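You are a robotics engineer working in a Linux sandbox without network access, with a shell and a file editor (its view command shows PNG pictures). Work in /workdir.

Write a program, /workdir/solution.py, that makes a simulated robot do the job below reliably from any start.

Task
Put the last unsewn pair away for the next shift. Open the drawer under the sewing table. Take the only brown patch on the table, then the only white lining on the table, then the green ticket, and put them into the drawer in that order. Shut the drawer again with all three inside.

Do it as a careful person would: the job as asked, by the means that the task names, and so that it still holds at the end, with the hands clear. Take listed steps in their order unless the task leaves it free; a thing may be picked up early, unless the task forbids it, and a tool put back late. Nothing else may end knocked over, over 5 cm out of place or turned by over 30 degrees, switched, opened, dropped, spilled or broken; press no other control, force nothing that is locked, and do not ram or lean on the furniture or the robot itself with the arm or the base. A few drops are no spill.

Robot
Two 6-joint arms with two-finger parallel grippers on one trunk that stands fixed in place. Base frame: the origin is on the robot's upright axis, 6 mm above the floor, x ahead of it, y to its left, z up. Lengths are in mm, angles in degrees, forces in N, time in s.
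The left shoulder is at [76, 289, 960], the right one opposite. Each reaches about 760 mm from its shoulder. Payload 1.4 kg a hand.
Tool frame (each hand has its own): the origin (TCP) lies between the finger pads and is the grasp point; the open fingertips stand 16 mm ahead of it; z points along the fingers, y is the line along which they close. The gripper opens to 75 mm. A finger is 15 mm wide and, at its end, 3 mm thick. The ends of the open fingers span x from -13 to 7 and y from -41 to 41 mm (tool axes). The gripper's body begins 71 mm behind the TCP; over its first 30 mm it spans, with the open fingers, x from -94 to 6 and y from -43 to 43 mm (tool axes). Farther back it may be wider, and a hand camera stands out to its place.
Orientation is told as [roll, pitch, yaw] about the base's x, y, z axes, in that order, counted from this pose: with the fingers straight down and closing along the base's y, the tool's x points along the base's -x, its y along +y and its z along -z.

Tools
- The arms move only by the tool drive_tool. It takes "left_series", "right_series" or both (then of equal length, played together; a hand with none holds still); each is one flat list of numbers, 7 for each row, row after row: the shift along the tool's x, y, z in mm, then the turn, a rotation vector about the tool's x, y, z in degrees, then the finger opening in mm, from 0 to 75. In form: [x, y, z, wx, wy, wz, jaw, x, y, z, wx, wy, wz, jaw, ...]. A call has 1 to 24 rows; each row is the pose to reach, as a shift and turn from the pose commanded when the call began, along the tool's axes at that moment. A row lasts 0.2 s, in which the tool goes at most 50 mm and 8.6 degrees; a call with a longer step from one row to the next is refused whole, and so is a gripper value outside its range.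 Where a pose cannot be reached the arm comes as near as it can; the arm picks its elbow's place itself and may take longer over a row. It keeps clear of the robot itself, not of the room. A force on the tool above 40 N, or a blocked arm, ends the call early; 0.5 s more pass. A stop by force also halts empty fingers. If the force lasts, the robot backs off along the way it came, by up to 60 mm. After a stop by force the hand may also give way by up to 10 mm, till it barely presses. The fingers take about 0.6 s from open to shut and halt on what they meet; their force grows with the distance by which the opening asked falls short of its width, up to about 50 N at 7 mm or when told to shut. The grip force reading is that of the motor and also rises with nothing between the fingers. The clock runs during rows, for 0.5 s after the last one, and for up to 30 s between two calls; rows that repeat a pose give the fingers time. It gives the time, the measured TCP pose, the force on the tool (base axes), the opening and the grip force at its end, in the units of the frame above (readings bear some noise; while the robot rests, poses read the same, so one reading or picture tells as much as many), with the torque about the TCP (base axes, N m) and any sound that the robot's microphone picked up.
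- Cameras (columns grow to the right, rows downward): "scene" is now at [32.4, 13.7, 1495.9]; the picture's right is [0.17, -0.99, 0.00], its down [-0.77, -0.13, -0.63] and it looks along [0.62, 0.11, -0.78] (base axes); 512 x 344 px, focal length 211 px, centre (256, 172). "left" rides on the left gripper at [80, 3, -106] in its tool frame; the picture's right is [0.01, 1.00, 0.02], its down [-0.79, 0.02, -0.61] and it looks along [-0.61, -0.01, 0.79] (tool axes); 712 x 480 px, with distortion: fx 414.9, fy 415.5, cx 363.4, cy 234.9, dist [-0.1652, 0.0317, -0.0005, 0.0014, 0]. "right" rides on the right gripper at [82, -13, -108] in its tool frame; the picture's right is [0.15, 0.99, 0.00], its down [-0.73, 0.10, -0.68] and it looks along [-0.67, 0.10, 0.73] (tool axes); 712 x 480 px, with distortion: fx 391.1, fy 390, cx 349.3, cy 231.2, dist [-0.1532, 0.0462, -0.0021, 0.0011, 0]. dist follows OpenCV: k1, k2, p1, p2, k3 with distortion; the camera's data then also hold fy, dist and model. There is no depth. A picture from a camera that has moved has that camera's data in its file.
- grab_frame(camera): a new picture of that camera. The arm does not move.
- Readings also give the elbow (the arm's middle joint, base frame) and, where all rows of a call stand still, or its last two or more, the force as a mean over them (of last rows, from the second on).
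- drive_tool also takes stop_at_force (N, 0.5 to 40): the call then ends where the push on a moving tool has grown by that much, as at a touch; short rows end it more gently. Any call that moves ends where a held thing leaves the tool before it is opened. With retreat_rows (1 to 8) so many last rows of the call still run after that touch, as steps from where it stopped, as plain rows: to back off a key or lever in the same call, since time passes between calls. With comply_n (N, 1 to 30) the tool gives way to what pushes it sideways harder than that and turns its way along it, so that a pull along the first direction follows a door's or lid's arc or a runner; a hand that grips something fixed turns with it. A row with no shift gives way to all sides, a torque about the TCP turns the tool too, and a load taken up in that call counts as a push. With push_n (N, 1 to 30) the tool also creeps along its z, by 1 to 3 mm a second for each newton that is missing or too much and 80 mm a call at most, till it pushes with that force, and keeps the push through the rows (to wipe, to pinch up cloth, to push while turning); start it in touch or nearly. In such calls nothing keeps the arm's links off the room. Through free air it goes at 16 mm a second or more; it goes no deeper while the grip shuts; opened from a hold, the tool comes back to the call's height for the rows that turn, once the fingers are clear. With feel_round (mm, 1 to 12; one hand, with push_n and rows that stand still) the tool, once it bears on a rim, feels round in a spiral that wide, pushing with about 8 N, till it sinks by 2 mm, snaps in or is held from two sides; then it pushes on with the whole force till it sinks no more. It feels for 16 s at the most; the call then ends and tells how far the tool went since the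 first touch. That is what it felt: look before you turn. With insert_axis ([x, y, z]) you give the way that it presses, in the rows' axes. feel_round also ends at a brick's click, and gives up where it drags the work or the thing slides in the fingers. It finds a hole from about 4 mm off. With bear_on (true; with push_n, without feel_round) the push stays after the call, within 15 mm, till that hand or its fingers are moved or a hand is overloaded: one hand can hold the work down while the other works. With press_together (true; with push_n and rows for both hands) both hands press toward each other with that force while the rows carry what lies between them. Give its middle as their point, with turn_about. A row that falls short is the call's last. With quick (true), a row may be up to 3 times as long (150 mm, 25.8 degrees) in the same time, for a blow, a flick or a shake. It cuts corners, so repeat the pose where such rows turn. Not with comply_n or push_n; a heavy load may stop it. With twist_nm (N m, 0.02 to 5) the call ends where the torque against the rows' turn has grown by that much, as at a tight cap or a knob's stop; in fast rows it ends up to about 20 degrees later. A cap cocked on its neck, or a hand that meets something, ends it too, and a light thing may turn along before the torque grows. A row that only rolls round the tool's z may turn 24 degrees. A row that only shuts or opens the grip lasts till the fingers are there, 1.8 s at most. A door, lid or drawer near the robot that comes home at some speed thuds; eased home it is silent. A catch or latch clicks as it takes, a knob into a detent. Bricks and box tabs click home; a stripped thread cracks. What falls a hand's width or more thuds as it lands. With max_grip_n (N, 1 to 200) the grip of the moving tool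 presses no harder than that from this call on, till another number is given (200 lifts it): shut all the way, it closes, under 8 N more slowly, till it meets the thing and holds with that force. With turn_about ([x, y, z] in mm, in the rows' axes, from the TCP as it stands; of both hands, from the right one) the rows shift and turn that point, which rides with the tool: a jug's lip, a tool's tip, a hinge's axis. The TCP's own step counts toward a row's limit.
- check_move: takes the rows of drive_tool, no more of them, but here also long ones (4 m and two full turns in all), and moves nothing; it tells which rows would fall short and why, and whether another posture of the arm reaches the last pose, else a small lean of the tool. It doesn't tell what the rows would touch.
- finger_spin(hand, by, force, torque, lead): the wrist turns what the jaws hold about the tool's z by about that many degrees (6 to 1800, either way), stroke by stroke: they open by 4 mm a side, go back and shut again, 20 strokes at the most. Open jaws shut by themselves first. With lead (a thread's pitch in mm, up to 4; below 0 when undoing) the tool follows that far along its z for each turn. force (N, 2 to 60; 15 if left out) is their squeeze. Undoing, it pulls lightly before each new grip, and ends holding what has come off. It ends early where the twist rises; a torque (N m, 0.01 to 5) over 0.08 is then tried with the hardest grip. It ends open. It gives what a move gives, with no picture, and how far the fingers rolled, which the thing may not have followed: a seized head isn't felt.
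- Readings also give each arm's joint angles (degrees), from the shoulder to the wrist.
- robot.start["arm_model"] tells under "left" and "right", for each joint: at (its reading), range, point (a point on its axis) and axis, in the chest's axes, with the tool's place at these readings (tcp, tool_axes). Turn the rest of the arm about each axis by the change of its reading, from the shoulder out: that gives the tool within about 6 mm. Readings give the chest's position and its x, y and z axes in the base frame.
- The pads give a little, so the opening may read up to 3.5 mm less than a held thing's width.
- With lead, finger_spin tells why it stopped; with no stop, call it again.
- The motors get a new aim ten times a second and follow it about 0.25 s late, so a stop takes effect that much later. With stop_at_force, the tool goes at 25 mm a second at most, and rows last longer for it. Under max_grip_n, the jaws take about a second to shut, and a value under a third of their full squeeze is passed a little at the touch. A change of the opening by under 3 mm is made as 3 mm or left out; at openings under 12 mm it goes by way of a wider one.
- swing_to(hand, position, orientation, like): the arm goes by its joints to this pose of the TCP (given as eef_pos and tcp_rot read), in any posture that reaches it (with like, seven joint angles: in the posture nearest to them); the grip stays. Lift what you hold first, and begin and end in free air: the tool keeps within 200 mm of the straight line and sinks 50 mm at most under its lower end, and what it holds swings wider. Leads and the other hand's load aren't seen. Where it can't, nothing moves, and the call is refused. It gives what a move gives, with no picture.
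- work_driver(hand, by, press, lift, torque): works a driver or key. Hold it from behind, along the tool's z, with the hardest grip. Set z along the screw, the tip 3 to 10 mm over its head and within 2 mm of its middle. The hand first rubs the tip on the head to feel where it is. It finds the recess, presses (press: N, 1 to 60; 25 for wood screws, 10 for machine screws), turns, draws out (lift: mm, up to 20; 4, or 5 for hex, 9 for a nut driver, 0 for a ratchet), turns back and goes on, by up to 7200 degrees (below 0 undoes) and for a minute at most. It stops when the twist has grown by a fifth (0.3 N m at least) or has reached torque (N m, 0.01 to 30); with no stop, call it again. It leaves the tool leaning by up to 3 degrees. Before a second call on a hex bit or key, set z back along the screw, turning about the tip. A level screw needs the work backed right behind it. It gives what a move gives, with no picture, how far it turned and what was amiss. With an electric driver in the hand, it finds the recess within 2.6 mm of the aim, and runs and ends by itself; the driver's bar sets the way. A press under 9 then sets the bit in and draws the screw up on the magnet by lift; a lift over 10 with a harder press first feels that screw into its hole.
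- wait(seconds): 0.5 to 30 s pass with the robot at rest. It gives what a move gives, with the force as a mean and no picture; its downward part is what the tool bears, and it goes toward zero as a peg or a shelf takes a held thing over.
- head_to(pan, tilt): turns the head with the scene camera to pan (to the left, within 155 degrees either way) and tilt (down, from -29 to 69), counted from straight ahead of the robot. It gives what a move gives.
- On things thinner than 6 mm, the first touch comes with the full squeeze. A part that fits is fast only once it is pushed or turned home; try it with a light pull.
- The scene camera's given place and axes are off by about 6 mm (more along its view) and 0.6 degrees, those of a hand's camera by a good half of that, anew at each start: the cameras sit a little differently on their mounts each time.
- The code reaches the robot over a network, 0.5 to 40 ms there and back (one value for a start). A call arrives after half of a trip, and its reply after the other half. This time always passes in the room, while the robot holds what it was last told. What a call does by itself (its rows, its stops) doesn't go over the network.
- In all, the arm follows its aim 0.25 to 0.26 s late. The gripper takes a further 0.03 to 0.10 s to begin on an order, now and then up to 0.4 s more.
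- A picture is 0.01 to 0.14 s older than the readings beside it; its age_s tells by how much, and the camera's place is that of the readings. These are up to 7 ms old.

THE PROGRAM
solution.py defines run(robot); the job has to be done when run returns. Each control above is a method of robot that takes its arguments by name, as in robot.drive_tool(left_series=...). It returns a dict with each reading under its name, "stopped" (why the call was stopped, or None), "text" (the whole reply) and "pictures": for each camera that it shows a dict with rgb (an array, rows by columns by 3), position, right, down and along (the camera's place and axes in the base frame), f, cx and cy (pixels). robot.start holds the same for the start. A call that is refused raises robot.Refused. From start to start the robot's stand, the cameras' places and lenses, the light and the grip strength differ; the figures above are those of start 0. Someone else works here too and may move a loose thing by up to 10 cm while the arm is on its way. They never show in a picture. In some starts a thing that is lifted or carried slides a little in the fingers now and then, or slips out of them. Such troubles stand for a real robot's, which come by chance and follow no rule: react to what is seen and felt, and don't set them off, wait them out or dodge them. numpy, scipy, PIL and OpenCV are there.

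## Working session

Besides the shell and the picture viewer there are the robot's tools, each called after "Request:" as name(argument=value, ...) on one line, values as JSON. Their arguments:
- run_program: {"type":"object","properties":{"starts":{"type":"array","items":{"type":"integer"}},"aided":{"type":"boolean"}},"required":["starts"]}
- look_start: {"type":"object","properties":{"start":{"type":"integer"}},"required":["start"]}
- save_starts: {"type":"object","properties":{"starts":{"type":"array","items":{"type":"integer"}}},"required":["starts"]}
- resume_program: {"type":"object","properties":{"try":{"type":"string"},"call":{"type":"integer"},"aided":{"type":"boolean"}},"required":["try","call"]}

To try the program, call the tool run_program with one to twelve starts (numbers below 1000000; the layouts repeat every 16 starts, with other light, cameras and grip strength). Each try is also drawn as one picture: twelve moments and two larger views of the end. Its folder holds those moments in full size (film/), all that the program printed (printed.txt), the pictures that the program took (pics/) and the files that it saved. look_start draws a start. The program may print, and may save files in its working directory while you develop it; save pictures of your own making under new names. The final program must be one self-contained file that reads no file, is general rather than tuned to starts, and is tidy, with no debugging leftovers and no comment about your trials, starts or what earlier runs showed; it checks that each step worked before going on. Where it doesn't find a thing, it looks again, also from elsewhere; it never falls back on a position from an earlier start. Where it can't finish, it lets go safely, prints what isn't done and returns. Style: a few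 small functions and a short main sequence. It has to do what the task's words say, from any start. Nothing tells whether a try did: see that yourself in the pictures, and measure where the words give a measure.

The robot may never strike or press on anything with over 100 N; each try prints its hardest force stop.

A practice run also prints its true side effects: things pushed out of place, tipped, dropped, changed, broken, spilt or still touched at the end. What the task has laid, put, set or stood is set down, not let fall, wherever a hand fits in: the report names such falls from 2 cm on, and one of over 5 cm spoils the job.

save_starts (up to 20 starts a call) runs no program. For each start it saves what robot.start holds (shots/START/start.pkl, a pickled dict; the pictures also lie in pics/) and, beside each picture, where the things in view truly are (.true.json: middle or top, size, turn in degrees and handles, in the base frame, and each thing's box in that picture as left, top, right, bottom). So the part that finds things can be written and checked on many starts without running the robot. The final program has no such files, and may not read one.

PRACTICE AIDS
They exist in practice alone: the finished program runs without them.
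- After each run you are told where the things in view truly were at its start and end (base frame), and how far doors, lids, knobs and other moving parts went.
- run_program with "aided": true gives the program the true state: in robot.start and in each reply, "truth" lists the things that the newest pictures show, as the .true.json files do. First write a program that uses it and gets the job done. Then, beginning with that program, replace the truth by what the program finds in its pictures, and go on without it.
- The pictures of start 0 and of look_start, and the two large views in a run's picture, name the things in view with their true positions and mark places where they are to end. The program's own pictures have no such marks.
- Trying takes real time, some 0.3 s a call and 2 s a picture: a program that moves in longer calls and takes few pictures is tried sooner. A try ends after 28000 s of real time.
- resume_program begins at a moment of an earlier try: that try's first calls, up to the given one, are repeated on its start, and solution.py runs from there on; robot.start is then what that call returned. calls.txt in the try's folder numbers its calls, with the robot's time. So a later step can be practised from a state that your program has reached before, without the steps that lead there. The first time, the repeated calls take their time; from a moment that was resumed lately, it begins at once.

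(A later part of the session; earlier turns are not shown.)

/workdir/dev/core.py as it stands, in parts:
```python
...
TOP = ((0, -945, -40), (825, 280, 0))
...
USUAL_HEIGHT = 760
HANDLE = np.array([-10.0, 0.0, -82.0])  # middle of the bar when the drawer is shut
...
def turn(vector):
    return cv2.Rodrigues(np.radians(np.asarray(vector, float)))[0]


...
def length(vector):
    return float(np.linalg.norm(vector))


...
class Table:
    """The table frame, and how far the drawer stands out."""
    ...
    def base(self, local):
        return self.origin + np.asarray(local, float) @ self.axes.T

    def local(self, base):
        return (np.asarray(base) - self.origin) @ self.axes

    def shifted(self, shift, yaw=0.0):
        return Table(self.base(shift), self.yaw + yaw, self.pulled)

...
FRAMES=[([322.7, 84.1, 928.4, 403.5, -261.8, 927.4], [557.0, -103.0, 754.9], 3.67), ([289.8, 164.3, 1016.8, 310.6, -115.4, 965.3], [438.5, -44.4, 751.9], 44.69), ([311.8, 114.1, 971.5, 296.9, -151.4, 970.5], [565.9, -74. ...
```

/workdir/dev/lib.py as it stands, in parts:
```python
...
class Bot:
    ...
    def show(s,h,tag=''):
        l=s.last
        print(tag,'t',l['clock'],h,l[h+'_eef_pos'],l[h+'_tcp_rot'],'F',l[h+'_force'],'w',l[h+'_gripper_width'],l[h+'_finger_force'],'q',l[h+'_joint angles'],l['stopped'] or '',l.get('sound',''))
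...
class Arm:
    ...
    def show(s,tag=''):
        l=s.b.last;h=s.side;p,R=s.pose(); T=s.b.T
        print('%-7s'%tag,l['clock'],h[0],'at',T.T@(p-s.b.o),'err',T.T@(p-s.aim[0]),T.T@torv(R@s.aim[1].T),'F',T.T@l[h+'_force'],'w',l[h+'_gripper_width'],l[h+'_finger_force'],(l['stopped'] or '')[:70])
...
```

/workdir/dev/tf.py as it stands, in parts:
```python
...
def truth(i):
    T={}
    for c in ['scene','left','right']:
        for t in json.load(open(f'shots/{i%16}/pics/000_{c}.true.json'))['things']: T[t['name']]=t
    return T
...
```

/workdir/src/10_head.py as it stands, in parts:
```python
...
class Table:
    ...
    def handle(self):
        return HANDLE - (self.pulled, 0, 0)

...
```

View /workdir/dev/o.png

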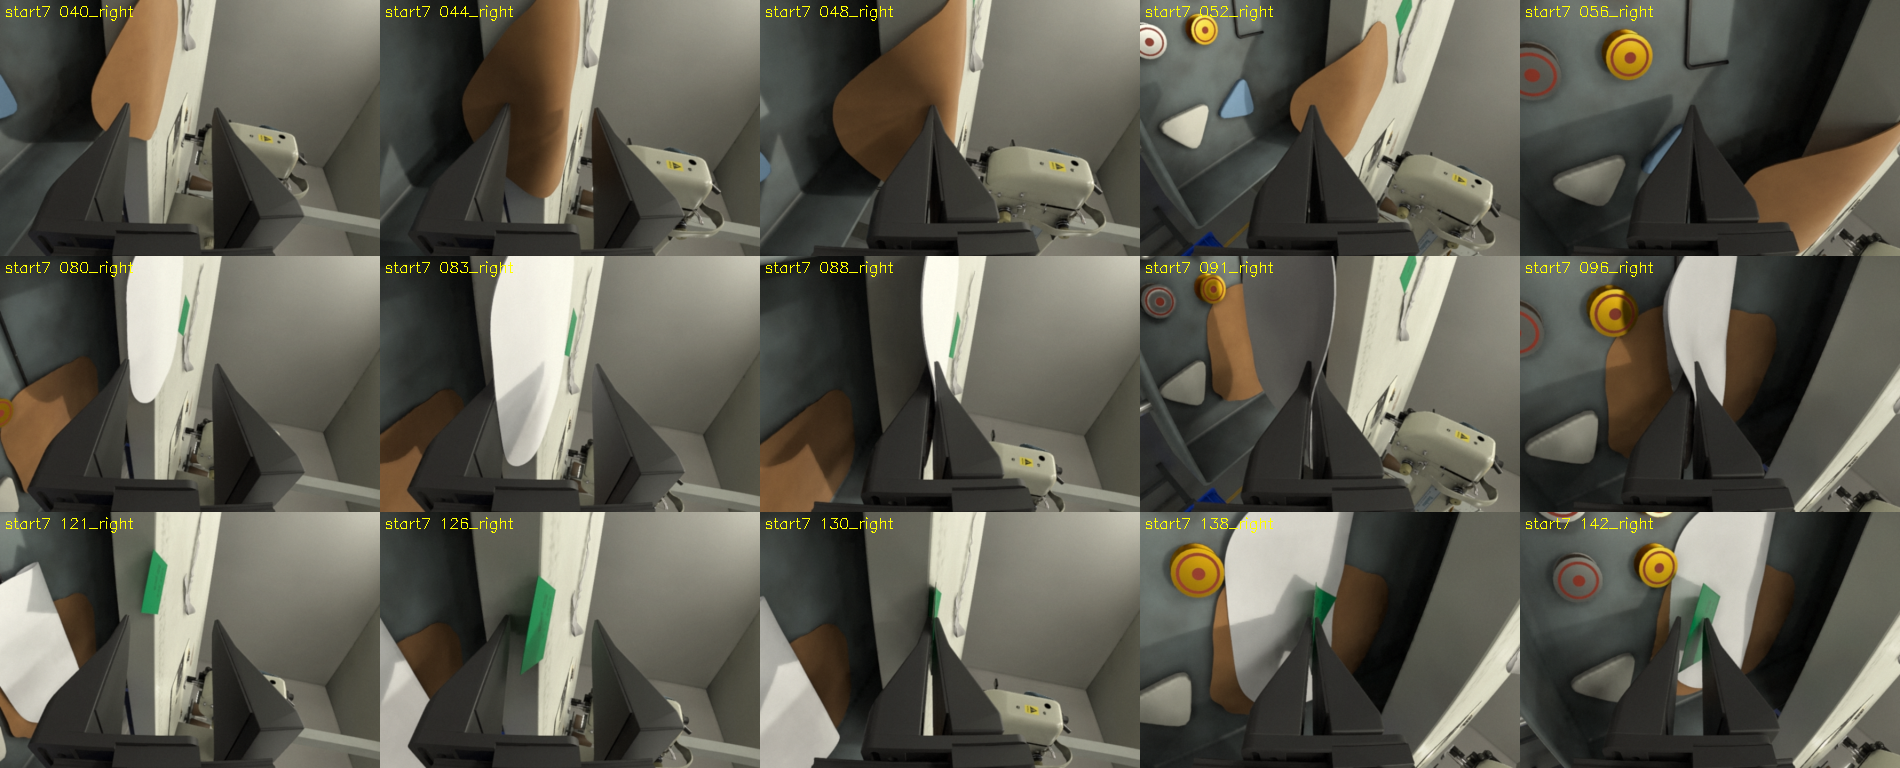

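```bash
cd /workdir; cat > src/30_vision.py <<'E'
# ---------------------------------------------------------------- seeing

def project(picture, points):
    """Pixel columns and rows of base-frame points."""
    offset = points - picture["position"]
    depth = np.maximum(offset @ picture["along"], 1e-3)
    x, y = offset @ picture["right"] / depth, offset @ picture["down"] / depth
    k1, k2, p1, p2, k3 = picture.get("dist", np.zeros(5))
    r2 = x * x + y * y
    gain = 1 + r2 * (k1 + r2 * (k2 + r2 * k3))
    column = picture["cx"] + picture["f"] * (x * gain + 2 * p1 * x * y + p2 * (r2 + 2 * x * x))
    row = picture["cy"] + picture.get("fy", picture["f"]) * (y * gain + p1 * (r2 + 2 * y * y) + 2 * p2 * x * y)
    return np.where(r2 < 4, column, -9), np.where(r2 < 4, row, -9)


def sample(picture, image, points):
    """What an image holds where the points show in it; NaN for points out of view."""
    column, row = project(picture, points)
    return ndimage.map_coordinates(image, [row, column], order=1, cval=np.nan)


def brightness(picture, blur=0.7):
    return np.log(cv2.GaussianBlur(picture["rgb"].mean(axis=2), (0, 0), blur) + 8)


def grid(us, vs, ws=(0.0,)):
    return np.stack(np.meshgrid(us, vs, ws, indexing="ij"), axis=-1).squeeze()


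def contrast(bright, dark, most):
    return np.clip(np.nan_to_num(bright - dark), -most, most) / most


def find_table(picture):
    """The frame in which the top's bright rectangle fits best, or None."""
    image, step = brightness(picture, 1.0), 10
    (_, right, _), (depth, left, _) = TOP
    us, vs = np.arange(100, 1700, step), np.arange(-1700, 1100, step)
    deep, wide = depth // step, (left - right) // step
    best = (0.0, None)
    for yaw in np.arange(-110, 111, 2.0):
        frame = Table((0, 0, USUAL_HEIGHT), yaw)
        view = sample(picture, image, frame.base(grid(us, vs)))
        along = np.cumsum(contrast(np.roll(view, -1, 0), np.roll(view, 2, 0), 0.5), axis=1)
        across = np.cumsum(contrast(np.roll(view, 1, 1), np.roll(view, -2, 1), 0.5), axis=0)
        long_sides, short_sides = along[:, wide:] - along[:, :-wide], across[deep:] - across[:-deep]
        back = ndimage.maximum_filter1d(-long_sides, 11, axis=0)
        score = (long_sides[:-deep] + short_sides[:, wide:] + back[deep:] / 2) / (1.5 * wide + deep)
        i, j = np.unravel_index(score.argmax(), score.shape)
        if score[i, j] > best[0]:
            best = (score[i, j], frame.shifted((us[i], vs[j + wide] - left, 0)))
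    find_table.score = best[0]
    if best[0] < 0.35:
        return None
    table = best[1]
    for _ in range(2):
        shift, slant = find_edge(picture, table, 0, 0.0, span=270) or (0, 0)
        table = table.shifted((shift, 0, 0), -slant)
    offsets = np.arange(-40, 41.0)
    view = sample(picture, brightness(picture), table.base(grid(np.arange(25, 250, 5), left + offsets)))
    fall = np.nan_to_num(np.exp(view[:, :-6]) - np.exp(view[:, 6:])).mean(axis=0)
    return table.shifted((0, offsets[3 + fall.argmax()], 0))


def find_edge(picture, table, axis, middle, span=140):
    """How far along u (axis 0) or w (axis 2) the top's front edge shows from where the frame
    has it at v = middle, and its slant in degrees; None if it doesn't show."""
    image = brightness(picture)
    camera = table.local(picture["position"])
    pixel = length(camera - (0, middle, 0)) / picture["f"]
    sight = camera * (1, 0, 1) / length(camera[[0, 2]])
    inward = np.array([sight[2], 0, -sight[0]]) * max(1.5, 0.8 * pixel)
    offsets, slants, vs = np.arange(-40, 40.1, 1.0), np.arange(-9, 9.1, 0.25), np.linspace(-span, span, 57)
    points = np.zeros((len(offsets), len(slants), len(vs), 3))
    points[..., 1] = middle + vs
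    points[..., axis] = offsets[:, None, None] + np.tan(np.radians(slants))[:, None] * vs

    def rise(line):
        inner, outer = (sample(picture, image, table.base(line + side)) for side in (inward, -inward))
        return np.tanh(np.nan_to_num(inner - outer) / 0.25), np.nan_to_num(inner)

    steps, level = rise(points)
    lit = np.clip(1 + 1.2 * (level - np.percentile(image, 95)), 0.1, 1)
    upper = score = (steps * lit).mean(axis=2)
    if camera[0] < -20:  # the face's lower edge shows too and tells the two edges apart
        lower = rise(points + (0, 0, TOP[0][2]))[0].mean(axis=2)
        score = upper + 0.5 * ndimage.maximum_filter(lower, (21, 17))
    i, j = np.unravel_index(score.argmax(), score.shape)
    find_edge.score = upper[i, j]
    return (offsets[i], slants[j]) if upper[i, j] > 0.08 else None


def handle_shape():
    """Points along the middle of the handle's bow, from the bar's middle, and its direction there."""
    half = np.array([(24, 48), (19, 48), (14, 48), (9, 47.5), (5, 45.5), (2, 42.5), (0.5, 39),
                     (0, 33), (0, 24), (0, 15), (0, 5)])
    points = np.c_[np.vstack([half, half[::-1] * (1, -1)]), np.zeros(2 * len(half))]
    return points, np.gradient(points, axis=0)


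def handle_match(picture, image, table, places, tilt=(0, 0, 0)):
    """How much a bright bow stands out at each of the places (table frame)."""
    points, tangents = (part @ turn(tilt).T for part in handle_shape())
    sideways = np.cross(tangents, places.mean(axis=0) + points - table.local(picture["position"]))
    sideways /= np.linalg.norm(sideways, axis=1, keepdims=True)
    a, b, c, d, e = (sample(picture, image, table.base(places[:, None] + points + sideways * offset))
                     for offset in (-8, -2.5, 0, 2.5, 8))
    middle = (b + c + d) / 3
    return np.minimum(np.tanh(np.nan_to_num(middle - a) / 0.4), np.tanh(np.nan_to_num(middle - e) / 0.4)).mean(axis=1)


def find_pull(picture, table):
    """How far the drawer stands out, by its handle in a head picture; None if that is hidden."""
    places = HANDLE + grid(np.arange(-240, 8.0), np.arange(-12, 13, 2.0)).reshape(-1, 3)
    score = handle_match(picture, brightness(picture, 0.4), table, places)
    find_pull.score = score.max(), places[score.argmax()]
    return HANDLE[0] - places[score.argmax(), 0] if score.max() > 0.2 else None


def find_handle(picture, table, within):
    """How far from its expected place a hand's camera sees the handle, or None."""
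    image = brightness(picture, 1.5)
    steps = np.arange(-within, within + 1, 4.0)
    offsets = grid(steps, steps, steps).reshape(-1, 3)
    score = handle_match(picture, image, table, table.handle() + offsets)

    def misfit(x):
        doubt = np.sum((x[:3] / within) ** 2) * 0.03 + np.sum((x[3:] / 5) ** 2) * 0.01
        return doubt - handle_match(picture, image, table, table.handle() + x[None, :3], x[3:])[0]

    starts = [np.r_[offsets[i], 0, 0, 0] for i in np.argsort(-score)[:4]]
    best = min((optimize.minimize(misfit, x, method="Nelder-Mead", options=dict(
        initial_simplex=np.vstack([x, x + 3 * np.eye(6)]), maxfev=250)) for x in starts), key=lambda r: r.fun)
    find_handle.score = -best.fun, best.x
    return best.x[:3] if best.fun < -0.3 else None


E
cat > dev/mk.sh <<'E'
cd /workdir; cat src/[1-3]*.py dev/frames.py > dev/core.py
E
sh dev/mk.sh
cat > dev/t.py <<'E'
from core import *
import pickle,os,glob,time
np.set_printoptions(precision=1,suppress=True,linewidth=200)
fs=[(i,f'shots/{i}/start.pkl') for i in sorted(int(x) for x in os.listdir('shots'))]+[(int(f.split('start')[1].split('/')[0]),f) for f in sorted(glob.glob('runs/00[67]*/f*scene.pkl'))]
from tf import truth
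for i,f in fs:
    p=pickle.load(open(f,'rb'))['pictures']['scene']; T=Table(*FRAMES[i%16][1:]); t0=time.time()
    t=find_table(p); t0=time.time()-t0
    if t is None: print(i,None,find_table.score); continue
    pu=find_pull(p,t)
    print(i,'%.2f %.2f'%(find_table.score,find_edge.score),T.local(t.origin),'%.1f'%(t.yaw-T.yaw),'pull',pu,truth(i)['table drawer']['now'],'%.2f'%find_pull.score[0],find_pull.score[1][1])
print(t0)
for f in ['runs/006_start6/f02_right.pkl','runs/006_start6/f03_right.pkl']+sorted(glob.glob('runs/007_start6/f*right.pkl'))[:2]+sorted(glob.glob('runs/007_start7/f*right.pkl'))[:2]:
    i=int(f.split('start')[1].split('/')[0]); T=Table(*FRAMES[i%16][1:],truth(i)['table drawer']['now']); t0=time.time()
    find_handle(pickle.load(open(f,'rb'))['pictures']['right'],T,36); print(f,*find_handle.score,time.time()-t0)
E
python3 dev/t.py
```

```text
0 0.64 0.45 [ 3.5 10.3  5.1] -0.4 pull 3.0 0.0 0.67 -4.0
1 0.56 0.50 [1.5 0.5 8.1] 0.1 pull 44.0 38.8 0.88 2.0
2 0.64 0.58 [ 3.9 10.6  2.9] -0.6 pull 43.0 40.1 0.61 -2.0
3 0.75 0.58 [  2.8 -30.3  -7.9] 0.2 pull -1.0 33.2 0.23 -12.0
4 0.57 0.69 [ 4.2 -1.2  9.1] 0.1 pull 41.0 37.9 0.78 2.0
5 0.48 0.11 [  6.9 497.8   0.1] 1.1 pull None 44.5 0.04 6.0
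6 0.49 0.55 [ 5.6 -4.4 -8.5] 0.4 pull 46.0 36.3 0.49 -10.0
7 0.60 0.72 [  6.7 -32.6  -9.1] -0.3 pull 57.0 0.0 0.22 -2.0
8 0.74 0.66 [20.1 -5.6 -4.1] -0.2 pull 3.0 0.0 0.71 4.0
9 0.59 0.59 [-0.7 -1.9  6.9] 0.1 pull 41.0 37.6 0.81 2.0
10 0.53 0.36 [  3.5 -62.3   8.9] 0.4 pull 77.0 39.0 0.35 -2.0
11 0.67 0.49 [5.6 6.9 4.7] -0.7 pull 41.0 37.7 0.66 2.0
12 0.49 0.61 [ 2.6 39.3  5.1] -0.7 pull None 0.0 0.14 -10.0
13 0.59 0.50 [ 8.5  4.5 -3.9] 0.3 pull 29.0 25.3 0.82 0.0
14 0.54 0.35 [23.1 35.4 -3.9] -1.0 pull 5.0 43.0 0.36 -12.0
15 0.64 0.40 [  6.9 -22.2   0.9] -0.2 pull 64.0 41.0 0.34 10.0
16 0.68 0.52 [ 15.3 -42.3   5.1] -0.4 pull 91.0 0.0 0.44 6.0
17 0.62 0.44 [ 8.6 13.4  8.1] -0.7 pull 41.0 38.8 0.74 4.0
19 0.65 0.72 [ 9.8 -3.3 -7.9] -0.0 pull 39.0 33.2 0.90 0.0
23 0.54 0.68 [ 18.9 -14.5  -9.1] 0.2 pull 7.0 0.0 0.85 12.0
28 0.56 0.60 [12.4 43.2  5.1] 0.0 pull None 0.0 0.11 12.0
29 0.72 0.66 [10.9 -3.6 -3.9] 0.5 pull 28.0 25.3 0.74 2.0
32 0.70 0.42 [-1.4 -3.4  5.1] -0.2 pull 5.0 0.0 0.76 6.0
39 0.68 0.65 [ 8.9 16.4 -9.1] -0.3 pull 5.0 0.0 0.42 -12.0
44 0.67 0.60 [ 1.4 55.8  5.1] -0.7 pull None 0.0 0.16 12.0
45 0.84 0.68 [ 4.8  9.4 -3.9] -0.2 pull 29.0 25.3 0.74 0.0
1007 0.70 0.50 [ 2.8 -3.2  0.9] 0.3 pull 43.0 41.0 0.86 4.0
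1015 0.70 0.67 [ 7.2 -6.6 -9.1] -0.6 pull 8.0 0.0 0.70 -6.0
6 0.99 0.80 [ 4.4 -4.4 -8.5] -0.1 pull 44.0 36.3 0.93 -6.0
6 0.99 0.79 [ 4.4 -4.4 -8.5] -0.1 pull 212.0 36.3 0.81 -6.0
6 0.99 0.82 [ 3.4 -3.4 -8.5] -0.4 pull 43.0 36.3 0.92 -6.0
6 0.99 0.87 [ 4.4 -4.4 -8.5] -0.1 pull 150.0 36.3 0.95 -6.0
7 0.93 0.83 [ 5.   1.4 -9.1] -0.1 pull 3.0 0.0 0.60 0.0
7 0.94 0.90 [ 6.   1.4 -9.1] -0.1 pull 202.0 0.0 0.81 0.0
1.4017763137817383
runs/006_start6/f02_right.pkl 0.8973571311849685 [ 22.8 -13.   -1.4  -3.   -0.3   0.9] 0.8677709102630615
runs/006_start6/f03_right.pkl 0.8038576072622273 [21.  -7.9 -1.5 -5.5 -4.3 -2.3] 0.820131778717041
runs/007_start6/f007_right.pkl 0.887559653383793 [20.7 -4.9 -7.2 -3.   0.9  0.9] 0.5621492862701416
runs/007_start6/f010_right.pkl 0.8518399879075286 [17.5 -4.7 -4.6 -3.4 -0.7  0.9] 0.4789106845855713
runs/007_start7/f007_right.pkl 0.6411026276087275 [ 12.4  -5.  -10.4  -3.9   0.1  -3.5] 0.5106713771820068
runs/007_start7/f010_right.pkl 0.5067533911526956 [12.9 -4.9 -6.  -3.7  1.5 -3.7] 0.47635722160339355
```

```bash
cd /workdir && ls -la . src dev runs && cat src/10_head.py src/20_arm.py
```

```text
.:
total 56
drwxr-xr-x  8 agent agent  4096 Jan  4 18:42 .
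drwxr-xr-x 22 root  root   4096 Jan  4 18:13 ..
drwxr-xr-x  2 agent agent  4096 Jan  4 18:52 dev
drwxr-xr-x  2 agent agent  4096 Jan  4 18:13 pics
drwxr-xr-x  8 agent agent  4096 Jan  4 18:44 runs
drwxr-xr-x 30 agent agent  4096 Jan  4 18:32 shots
-rw-r--r--  1 agent agent 20663 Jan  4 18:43 solution.py
drwxr-xr-x  2 agent agent  4096 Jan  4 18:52 src
drwxr-xr-x  3 agent agent  4096 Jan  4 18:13 start0

dev:
total 23624
drwxr-xr-x 2 agent agent    4096 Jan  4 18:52 .
drwxr-xr-x 8 agent agent    4096 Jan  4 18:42 ..
-rw-r--r-- 1 agent agent   20938 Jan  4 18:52 core.py
-rw-r--r-- 1 agent agent    1473 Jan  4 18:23 e1.py
-rw-r--r-- 1 agent agent    1182 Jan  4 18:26 e2.py
-rw-r--r-- 1 agent agent    1463 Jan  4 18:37 e3.py
-rw-r--r-- 1 agent agent    4341 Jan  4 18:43 e4.py
-rw-r--r-- 1 agent agent    1680 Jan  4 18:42 fake.py
-rw-r--r-- 1 agent agent    1285 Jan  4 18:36 feas.py
-rw-r--r-- 1 agent agent    1242 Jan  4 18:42 frames.py
-rw-r--r-- 1 agent agent    8069 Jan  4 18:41 lib.py
-rw-r--r-- 1 agent agent    2330 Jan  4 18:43 log.py
-rw-r--r-- 1 agent agent     566 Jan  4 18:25 m.py
-rw-r--r-- 1 agent agent 3600300 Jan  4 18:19 m_left0.png
-rw-r--r-- 1 agent agent 3619241 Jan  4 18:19 m_left1.png
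-rw-r--r-- 1 agent agent 3666380 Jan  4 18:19 m_right0.png
-rw-r--r-- 1 agent agent 3473235 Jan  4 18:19 m_right1.png
-rw-r--r-- 1 agent agent 3939497 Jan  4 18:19 m_scene0.png
-rw-r--r-- 1 agent agent 3861439 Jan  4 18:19 m_scene1.png
-rw-r--r-- 1 agent agent      59 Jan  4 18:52 mk.sh
-rw-r--r-- 1 agent agent     510 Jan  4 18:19 mont.py
-rw-r--r-- 1 agent agent 1913252 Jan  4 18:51 o.png
-rw-r--r-- 1 agent agent    1160 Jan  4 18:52 t.py
-rw-r--r-- 1 agent agent    1222 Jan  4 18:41 tf.py
-rw-r--r-- 1 agent agent     670 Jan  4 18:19 tr.py
-rw-r--r-- 1 agent agent     963 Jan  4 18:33 tr2.py

runs:
total 32
drwxr-xr-x 8 agent agent 4096 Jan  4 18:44 .
drwxr-xr-x 8 agent agent 4096 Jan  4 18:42 ..
drwxr-xr-x 3 agent agent 4096 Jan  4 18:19 002_start1
drwxr-xr-x 4 agent agent 4096 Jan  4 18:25 003_start6
drwxr-xr-x 4 agent agent 4096 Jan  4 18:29 004_start6
drwxr-xr-x 4 agent agent 4096 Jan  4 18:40 006_start6
drwxr-xr-x 4 agent agent 4096 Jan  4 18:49 007_start6
drwxr-xr-x 4 agent agent 4096 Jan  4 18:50 007_start7

src:
total 32
drwxr-xr-x 2 agent agent 4096 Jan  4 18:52 .
drwxr-xr-x 8 agent agent 4096 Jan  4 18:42 ..
-rw-r--r-- 1 agent agent 3389 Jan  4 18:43 10_head.py
-rw-r--r-- 1 agent agent 9361 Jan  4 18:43 20_arm.py
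-rw-r--r-- 1 agent agent 6946 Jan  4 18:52 30_vision.py
"""Put the brown patch, the white lining and the green ticket into the sewing table's drawer.

Each piece is slid part way over the table's front edge, taken by its faces and laid down.

Table frame (mm): the origin lies on the top's front edge above the drawer's middle;
u runs into the table, v along the edge to the left, w up.
"""
from itertools import product

import cv2
import numpy as np
from scipy import ndimage, optimize
from scipy.spatial.transform import Rotation

# The furniture's build; where it stands is found by the cameras and by touch.
TOP = ((0, -945, -40), (825, 280, 0))
MACHINE = ((105, -900, 0), (330, -250, 275))
THREAD_STAND = ((300, -945, 0), (560, -600, 900))
USUAL_HEIGHT = 760
HANDLE = np.array([-10.0, 0.0, -82.0])  # middle of the bar when the drawer is shut
DRAWER_FLOOR = -108
PULL = 215

# The robot's build: the plate under its shoulders, and balls (x, y, z, radius) round a hand.
PLATE = ((-150, -415, 855), (160, 415, 895))
HAND = np.array([(-25, 12, -60, 20), (-25, -12, -60, 20), (-20, 24, -90, 22), (-20, -24, -90, 22),
                 (-68, 24, -90, 26), (-68, -24, -90, 26), (-44, 0, -125, 35), (-44, 0, -166, 38),
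                 (30, 0, -120, 18), (88, 0, -116, 30)], float)
TIP = np.array([-3.0, 0.0, 16.0])  # the fingertips' middle in the tool frame
FINGERS_DOWN = np.diag([-1.0, 1.0, -1.0])
FINGERS_AHEAD = np.array([[0.0, 0, 1], [0, 1, 0], [-1, 0, 0]])
UP = np.array([0.0, 0.0, 1.0])


class Trouble(Exception):
    """A step could not be done."""


# ---------------------------------------------------------------- geometry

def turn(vector):
    return cv2.Rodrigues(np.radians(np.asarray(vector, float)))[0]


def turn_vector(matrix):
    return Rotation.from_matrix(matrix).as_rotvec(degrees=True)


def length(vector):
    return float(np.linalg.norm(vector))


def box_distance(points, box):
    excess = np.maximum(np.array(box[0]) - points, points - np.array(box[1]))
    return np.linalg.norm(np.maximum(excess, 0), axis=1) + np.minimum(excess.max(axis=1), 0)


class Table:
    """The table frame, and how far the drawer stands out."""

    def __init__(self, origin, yaw, pulled=0.0):
        self.origin, self.yaw, self.pulled = np.array(origin, float), yaw, pulled
        self.axes = turn([0, 0, yaw])

    def base(self, local):
        return self.origin + np.asarray(local, float) @ self.axes.T

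    def local(self, base):
        return (np.asarray(base) - self.origin) @ self.axes

    def shifted(self, shift, yaw=0.0):
        return Table(self.base(shift), self.yaw + yaw, self.pulled)

    def pose(self, tip, dip, lean, roll, back=0.0):
        """A hand pose `back` short of `tip`: the fingers dip below u, lean toward v and roll."""
        axes = self.axes @ turn([0, dip, 0]) @ turn([0, 0, lean]) @ turn([roll, 0, 0]) @ FINGERS_AHEAD
        return self.base(tip) - back * axes[:, 2], axes

    def handle(self):
        return HANDLE - (self.pulled, 0, 0)

    def with_drawer(self, pulled):
        return Table(self.origin, self.yaw, pulled)

    def distance(self, points):
        front, points = 18 - self.pulled, self.local(points)
        walls = [((front, -133, -112), (front + 5, 133, -50)),
                 ((front, 127, -112), (30, 133, -50)), ((front, -133, -112), (30, -127, -50))]
        return np.min([box_distance(points, box) for box in (TOP, MACHINE, THREAD_STAND, *walls)], axis=0)


# ---------------------------------------------------------------- arms

class Chain:
    """One arm's kinematics. A pose is the fingertips' place and the tool's axes.

    Angles count from the posture with the upper arm upright and all the rest pointing ahead.
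    """

    def __init__(self, start, side):
        model = start["arm_model"][side]
        used = [i for i, (low, high) in enumerate(model["range"]) if high > low]
        home = np.array([0, 0, 90, 0, 90, 0])
        points = np.vstack([np.array(model["point"])[used], model["tcp"]]) + start["chest position"]
        axes = np.array(model["axis"])[used]
        for i, angle in enumerate(home - np.array(model["at"])[used]):
            rotation = turn(axes[i] * angle)
            points[i + 1:] = points[i] + (points[i + 1:] - points[i]) @ rotation.T
            axes[i + 1:] = axes[i + 1:] @ rotation.T
        signs = np.sign(axes.sum(axis=1, keepdims=True))
        self.limits = np.sort((np.array(model["range"])[used] - home[:, None]) * signs)
        points[4, 2] = points[5, 2]
        points[5] = points[4]
        points[6] += FINGERS_AHEAD @ TIP
        self.foot, self.links = points[0], np.diff(points, axis=0)

    def forward(self, angles):
        """The joints' places, ending with the fingertips, and the tool's axes."""
        places, rotation = [self.foot], np.eye(3)
        for axis, angle, link in zip(np.eye(3)[[2, 1, 1, 1, 2, 0]], angles, self.links):
            rotation = rotation @ turn(axis * angle)
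            places.append(places[-1] + rotation @ link)
        return np.array(places), rotation @ FINGERS_AHEAD

    def pose(self, angles):
        places, axes = self.forward(angles)
        return places[-1], axes

    def inverse(self, pose):
        """The angles for a pose, and how many degrees they keep from their ends."""
        rotation = pose[1] @ FINGERS_AHEAD.T
        wrist = pose[0] - rotation @ self.links[5] - self.foot
        swing = np.arctan2(wrist[1], wrist[0])
        m = turn([0, 0, -np.degrees(swing)]) @ rotation
        pitch = np.arctan2(-m[2, 0], m[0, 0])
        upper, fore, neck = np.linalg.norm(self.links[1:4], axis=1)
        out = np.hypot(*wrist[:2]) - neck * np.cos(pitch) - self.links[0, 0]
        up = wrist[2] + neck * np.sin(pitch) - self.links[0, 2]
        bend = np.arccos(np.clip((out ** 2 + up ** 2 - upper ** 2 - fore ** 2) / (2 * upper * fore), -1, 1))
        shoulder = np.arctan2(out, up) - np.arctan2(fore * np.sin(bend), upper + fore * np.cos(bend))
        elbow = bend - np.arctan2(self.links[2, 0], self.links[2, 2])
        angles = np.degrees([swing, shoulder, elbow, pitch - shoulder - elbow,
                             np.arcsin(np.clip(m[1, 0], -1, 1)), np.arctan2(-m[1, 2], m[1, 1])])
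        spare = min(np.min(angles - self.limits[:, 0]), np.min(self.limits[:, 1] - angles))
        return angles, min(spare, np.degrees(bend) - 22)

    def room(self, table, pose, jaw=0.0):
        """How easily a pose is taken: the least of its clearance and its joints' spare travel."""
        angles, spare = self.inverse(pose)
        if spare < -3:
            return 3 * spare
        places, axes = self.forward(angles)
        hand = HAND[:, :3] - TIP
        hand[:2, 1] += (jaw / 2, -jaw / 2)
        balls = np.vstack([places[-1] + hand @ axes.T, np.linspace(places[2], places[3], 4)])
        gaps = np.minimum(table.distance(balls), box_distance(balls, PLATE) - 15)
        return min(3 * spare, np.min(gaps - np.r_[HAND[:, 3], 45, 35, 35, 50]))


class Arm:
    """Moves one hand; `aim` is the pose that it was last told to take."""

    def __init__(self, robot, side):
        self.robot, self.side = robot, side
        self.chain = Chain(robot.start, side)
        self.reading = robot.start
        self.aim, self.jaw = self.pose(), self.width()

    def pose(self):
        angles = self.reading[self.side + "_tcp_rot"]
        axes = Rotation.from_euler("xyz", angles, degrees=True).as_matrix() @ FINGERS_DOWN
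        return self.reading[self.side + "_eef_pos"] + axes @ TIP, axes

    def width(self):
        return float(np.clip(self.reading[self.side + "_gripper_width"], 0, 75))

    def look(self):
        return self.robot.grab_frame(camera=self.side)["pictures"][self.side]

    def follow(self, poses, **options):
        """Drive through poses, one a row. False if the robot stopped on the way."""
        for first in range(0, len(poses), 18):
            part = poses[first:first + 18]
            place, axes = self.aim
            rows = [np.r_[(p - a @ TIP - place) @ axes + TIP, turn_vector(axes.T @ a), self.jaw]
                    for p, a in part]
            self.reading = self.robot.drive_tool(**{self.side + "_series": np.ravel(rows).tolist()}, **options)
            self.aim = part[-1]
            if self.reading["stopped"] or f"row {len(part)}:" in self.reading["text"]:
                self.aim = self.pose()
                return False
        return True

    def line(self, pose, step=30.0, hold=0, **options):
        """Go straight to a pose, `step` mm a row, and stay there for `hold` rows."""
        place, axes = self.aim
        shift, rotation = pose[0] - place, turn_vector(pose[1] @ axes.T)
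        count = int(max(length(shift) / step, length(rotation) / min(7, step / 2))) + 1
        poses = [(place + shift * i / count, turn(rotation * i / count) @ axes) for i in range(1, count + 1)]
        return self.follow(poses + [pose] * hold, **options)

    def shift(self, by, step=30.0, **options):
        return self.line((self.aim[0] + by, self.aim[1]), step, **options)

    def reach(self, pose, step=30.0):
        """Go straight to a pose in free air and make up for what the soft joints leave."""
        arrived = self.line(pose, step)
        miss = pose[0] - self.pose()[0]
        return self.shift(miss) if arrived and 2.5 < length(miss) < 20 else arrived

    def grip(self, jaw, **options):
        self.jaw = jaw
        self.follow([self.aim] * 2, **options)

    def sweep(self, postures):
        """Closely spaced poses along straight joint moves through some postures."""
        poses = []
        for a, b in zip(postures, postures[1:]):
            fine = [self.chain.pose(q) for q in np.linspace(a, b, 9)]
            widest = max(max(length(q[0] - p[0]) / 42, length(turn_vector(p[1].T @ q[1])) / 7.5)
                         for p, q in zip(fine, fine[1:]))
            poses += [self.chain.pose(q) for q in np.linspace(a, b, int(8 * widest) + 2)[1:]]
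        return poses

    def travel(self, table, pose):
        """Go to a pose through free air by the shortest of a few ways that keeps clear."""
        def posture(end, rise=0.0):
            angles = self.chain.inverse((end[0] + UP * rise, end[1]))[0]
            return np.clip(angles, *(self.chain.limits + (4, -4)).T) if rise else angles

        def clearance(way):
            return min(self.chain.room(table, p, self.jaw) for p in way)

        here, there = posture(self.aim), posture(pose)
        detours = [[], [posture(pose, 70)], [posture(self.aim, 70)]]
        detours += [[posture(self.aim, rise), posture(pose, rise)] for rise in (70, 140)]
        detours += [[posture(self.aim, 70), raised(here[0]), raised(there[0]), posture(pose, 70)]]
        ways = [self.sweep([here, *detour, there]) for detour in detours]
        enough = min(30, clearance([self.aim, pose]) - 3)
        way = max(ways, key=lambda w: min(clearance(w), enough))
        if not self.follow(way[:-1] + [pose]):
            raise Trouble(f"the {self.side} arm was stopped on its way")


def raised(swing):
    """The posture that holds a hand high and near its shoulder."""
    return np.array([swing, -10.0, -10, 78, 0, 0])


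class Cell:
    """The robot with its two arms, and what it knows of the table."""

    def __init__(self, robot):
        self.robot = robot
        self.arms = [Arm(robot, "left"), Arm(robot, "right")]
        self.table = None
        self.busy = None

    def park(self, arm):
        """Hold a hand high and turned away from the work."""
        toward = self.table.origin - arm.chain.foot
        swing = np.degrees(np.arctan2(toward[1], toward[0])) + (95 if arm.side == "left" else -95)
        arm.travel(self.table, arm.chain.pose(raised(np.clip(swing, -115, 115))))
        if self.busy is arm:
            self.busy = None

    def use(self, arm):
        if self.busy not in (None, arm):
            self.park(self.busy)
        self.busy = arm

    def choose(self, what, options, stages, cost):
        """The arm and option whose stages, each (table, pose, jaw), are reached best and cheapest."""
        offers = sorted(((cost(*option) + (0 if arm is self.busy else 3), i, option)
                         for option in options for i, arm in enumerate(self.arms)))
        best, best_score = None, -np.inf
        for price, i, option in offers:
            room = 30.0
            for stage in stages(*option):
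                if room <= max(4, best_score + price):
                    break
                room = min(room, self.arms[i].chain.room(*stage))
            if room > max(4, best_score + price):
                best, best_score = (self.arms[i], option), room - price
        if best is None:
            raise Trouble(f"no hand can reach to {what}")
        self.score = best_score
        return best
```

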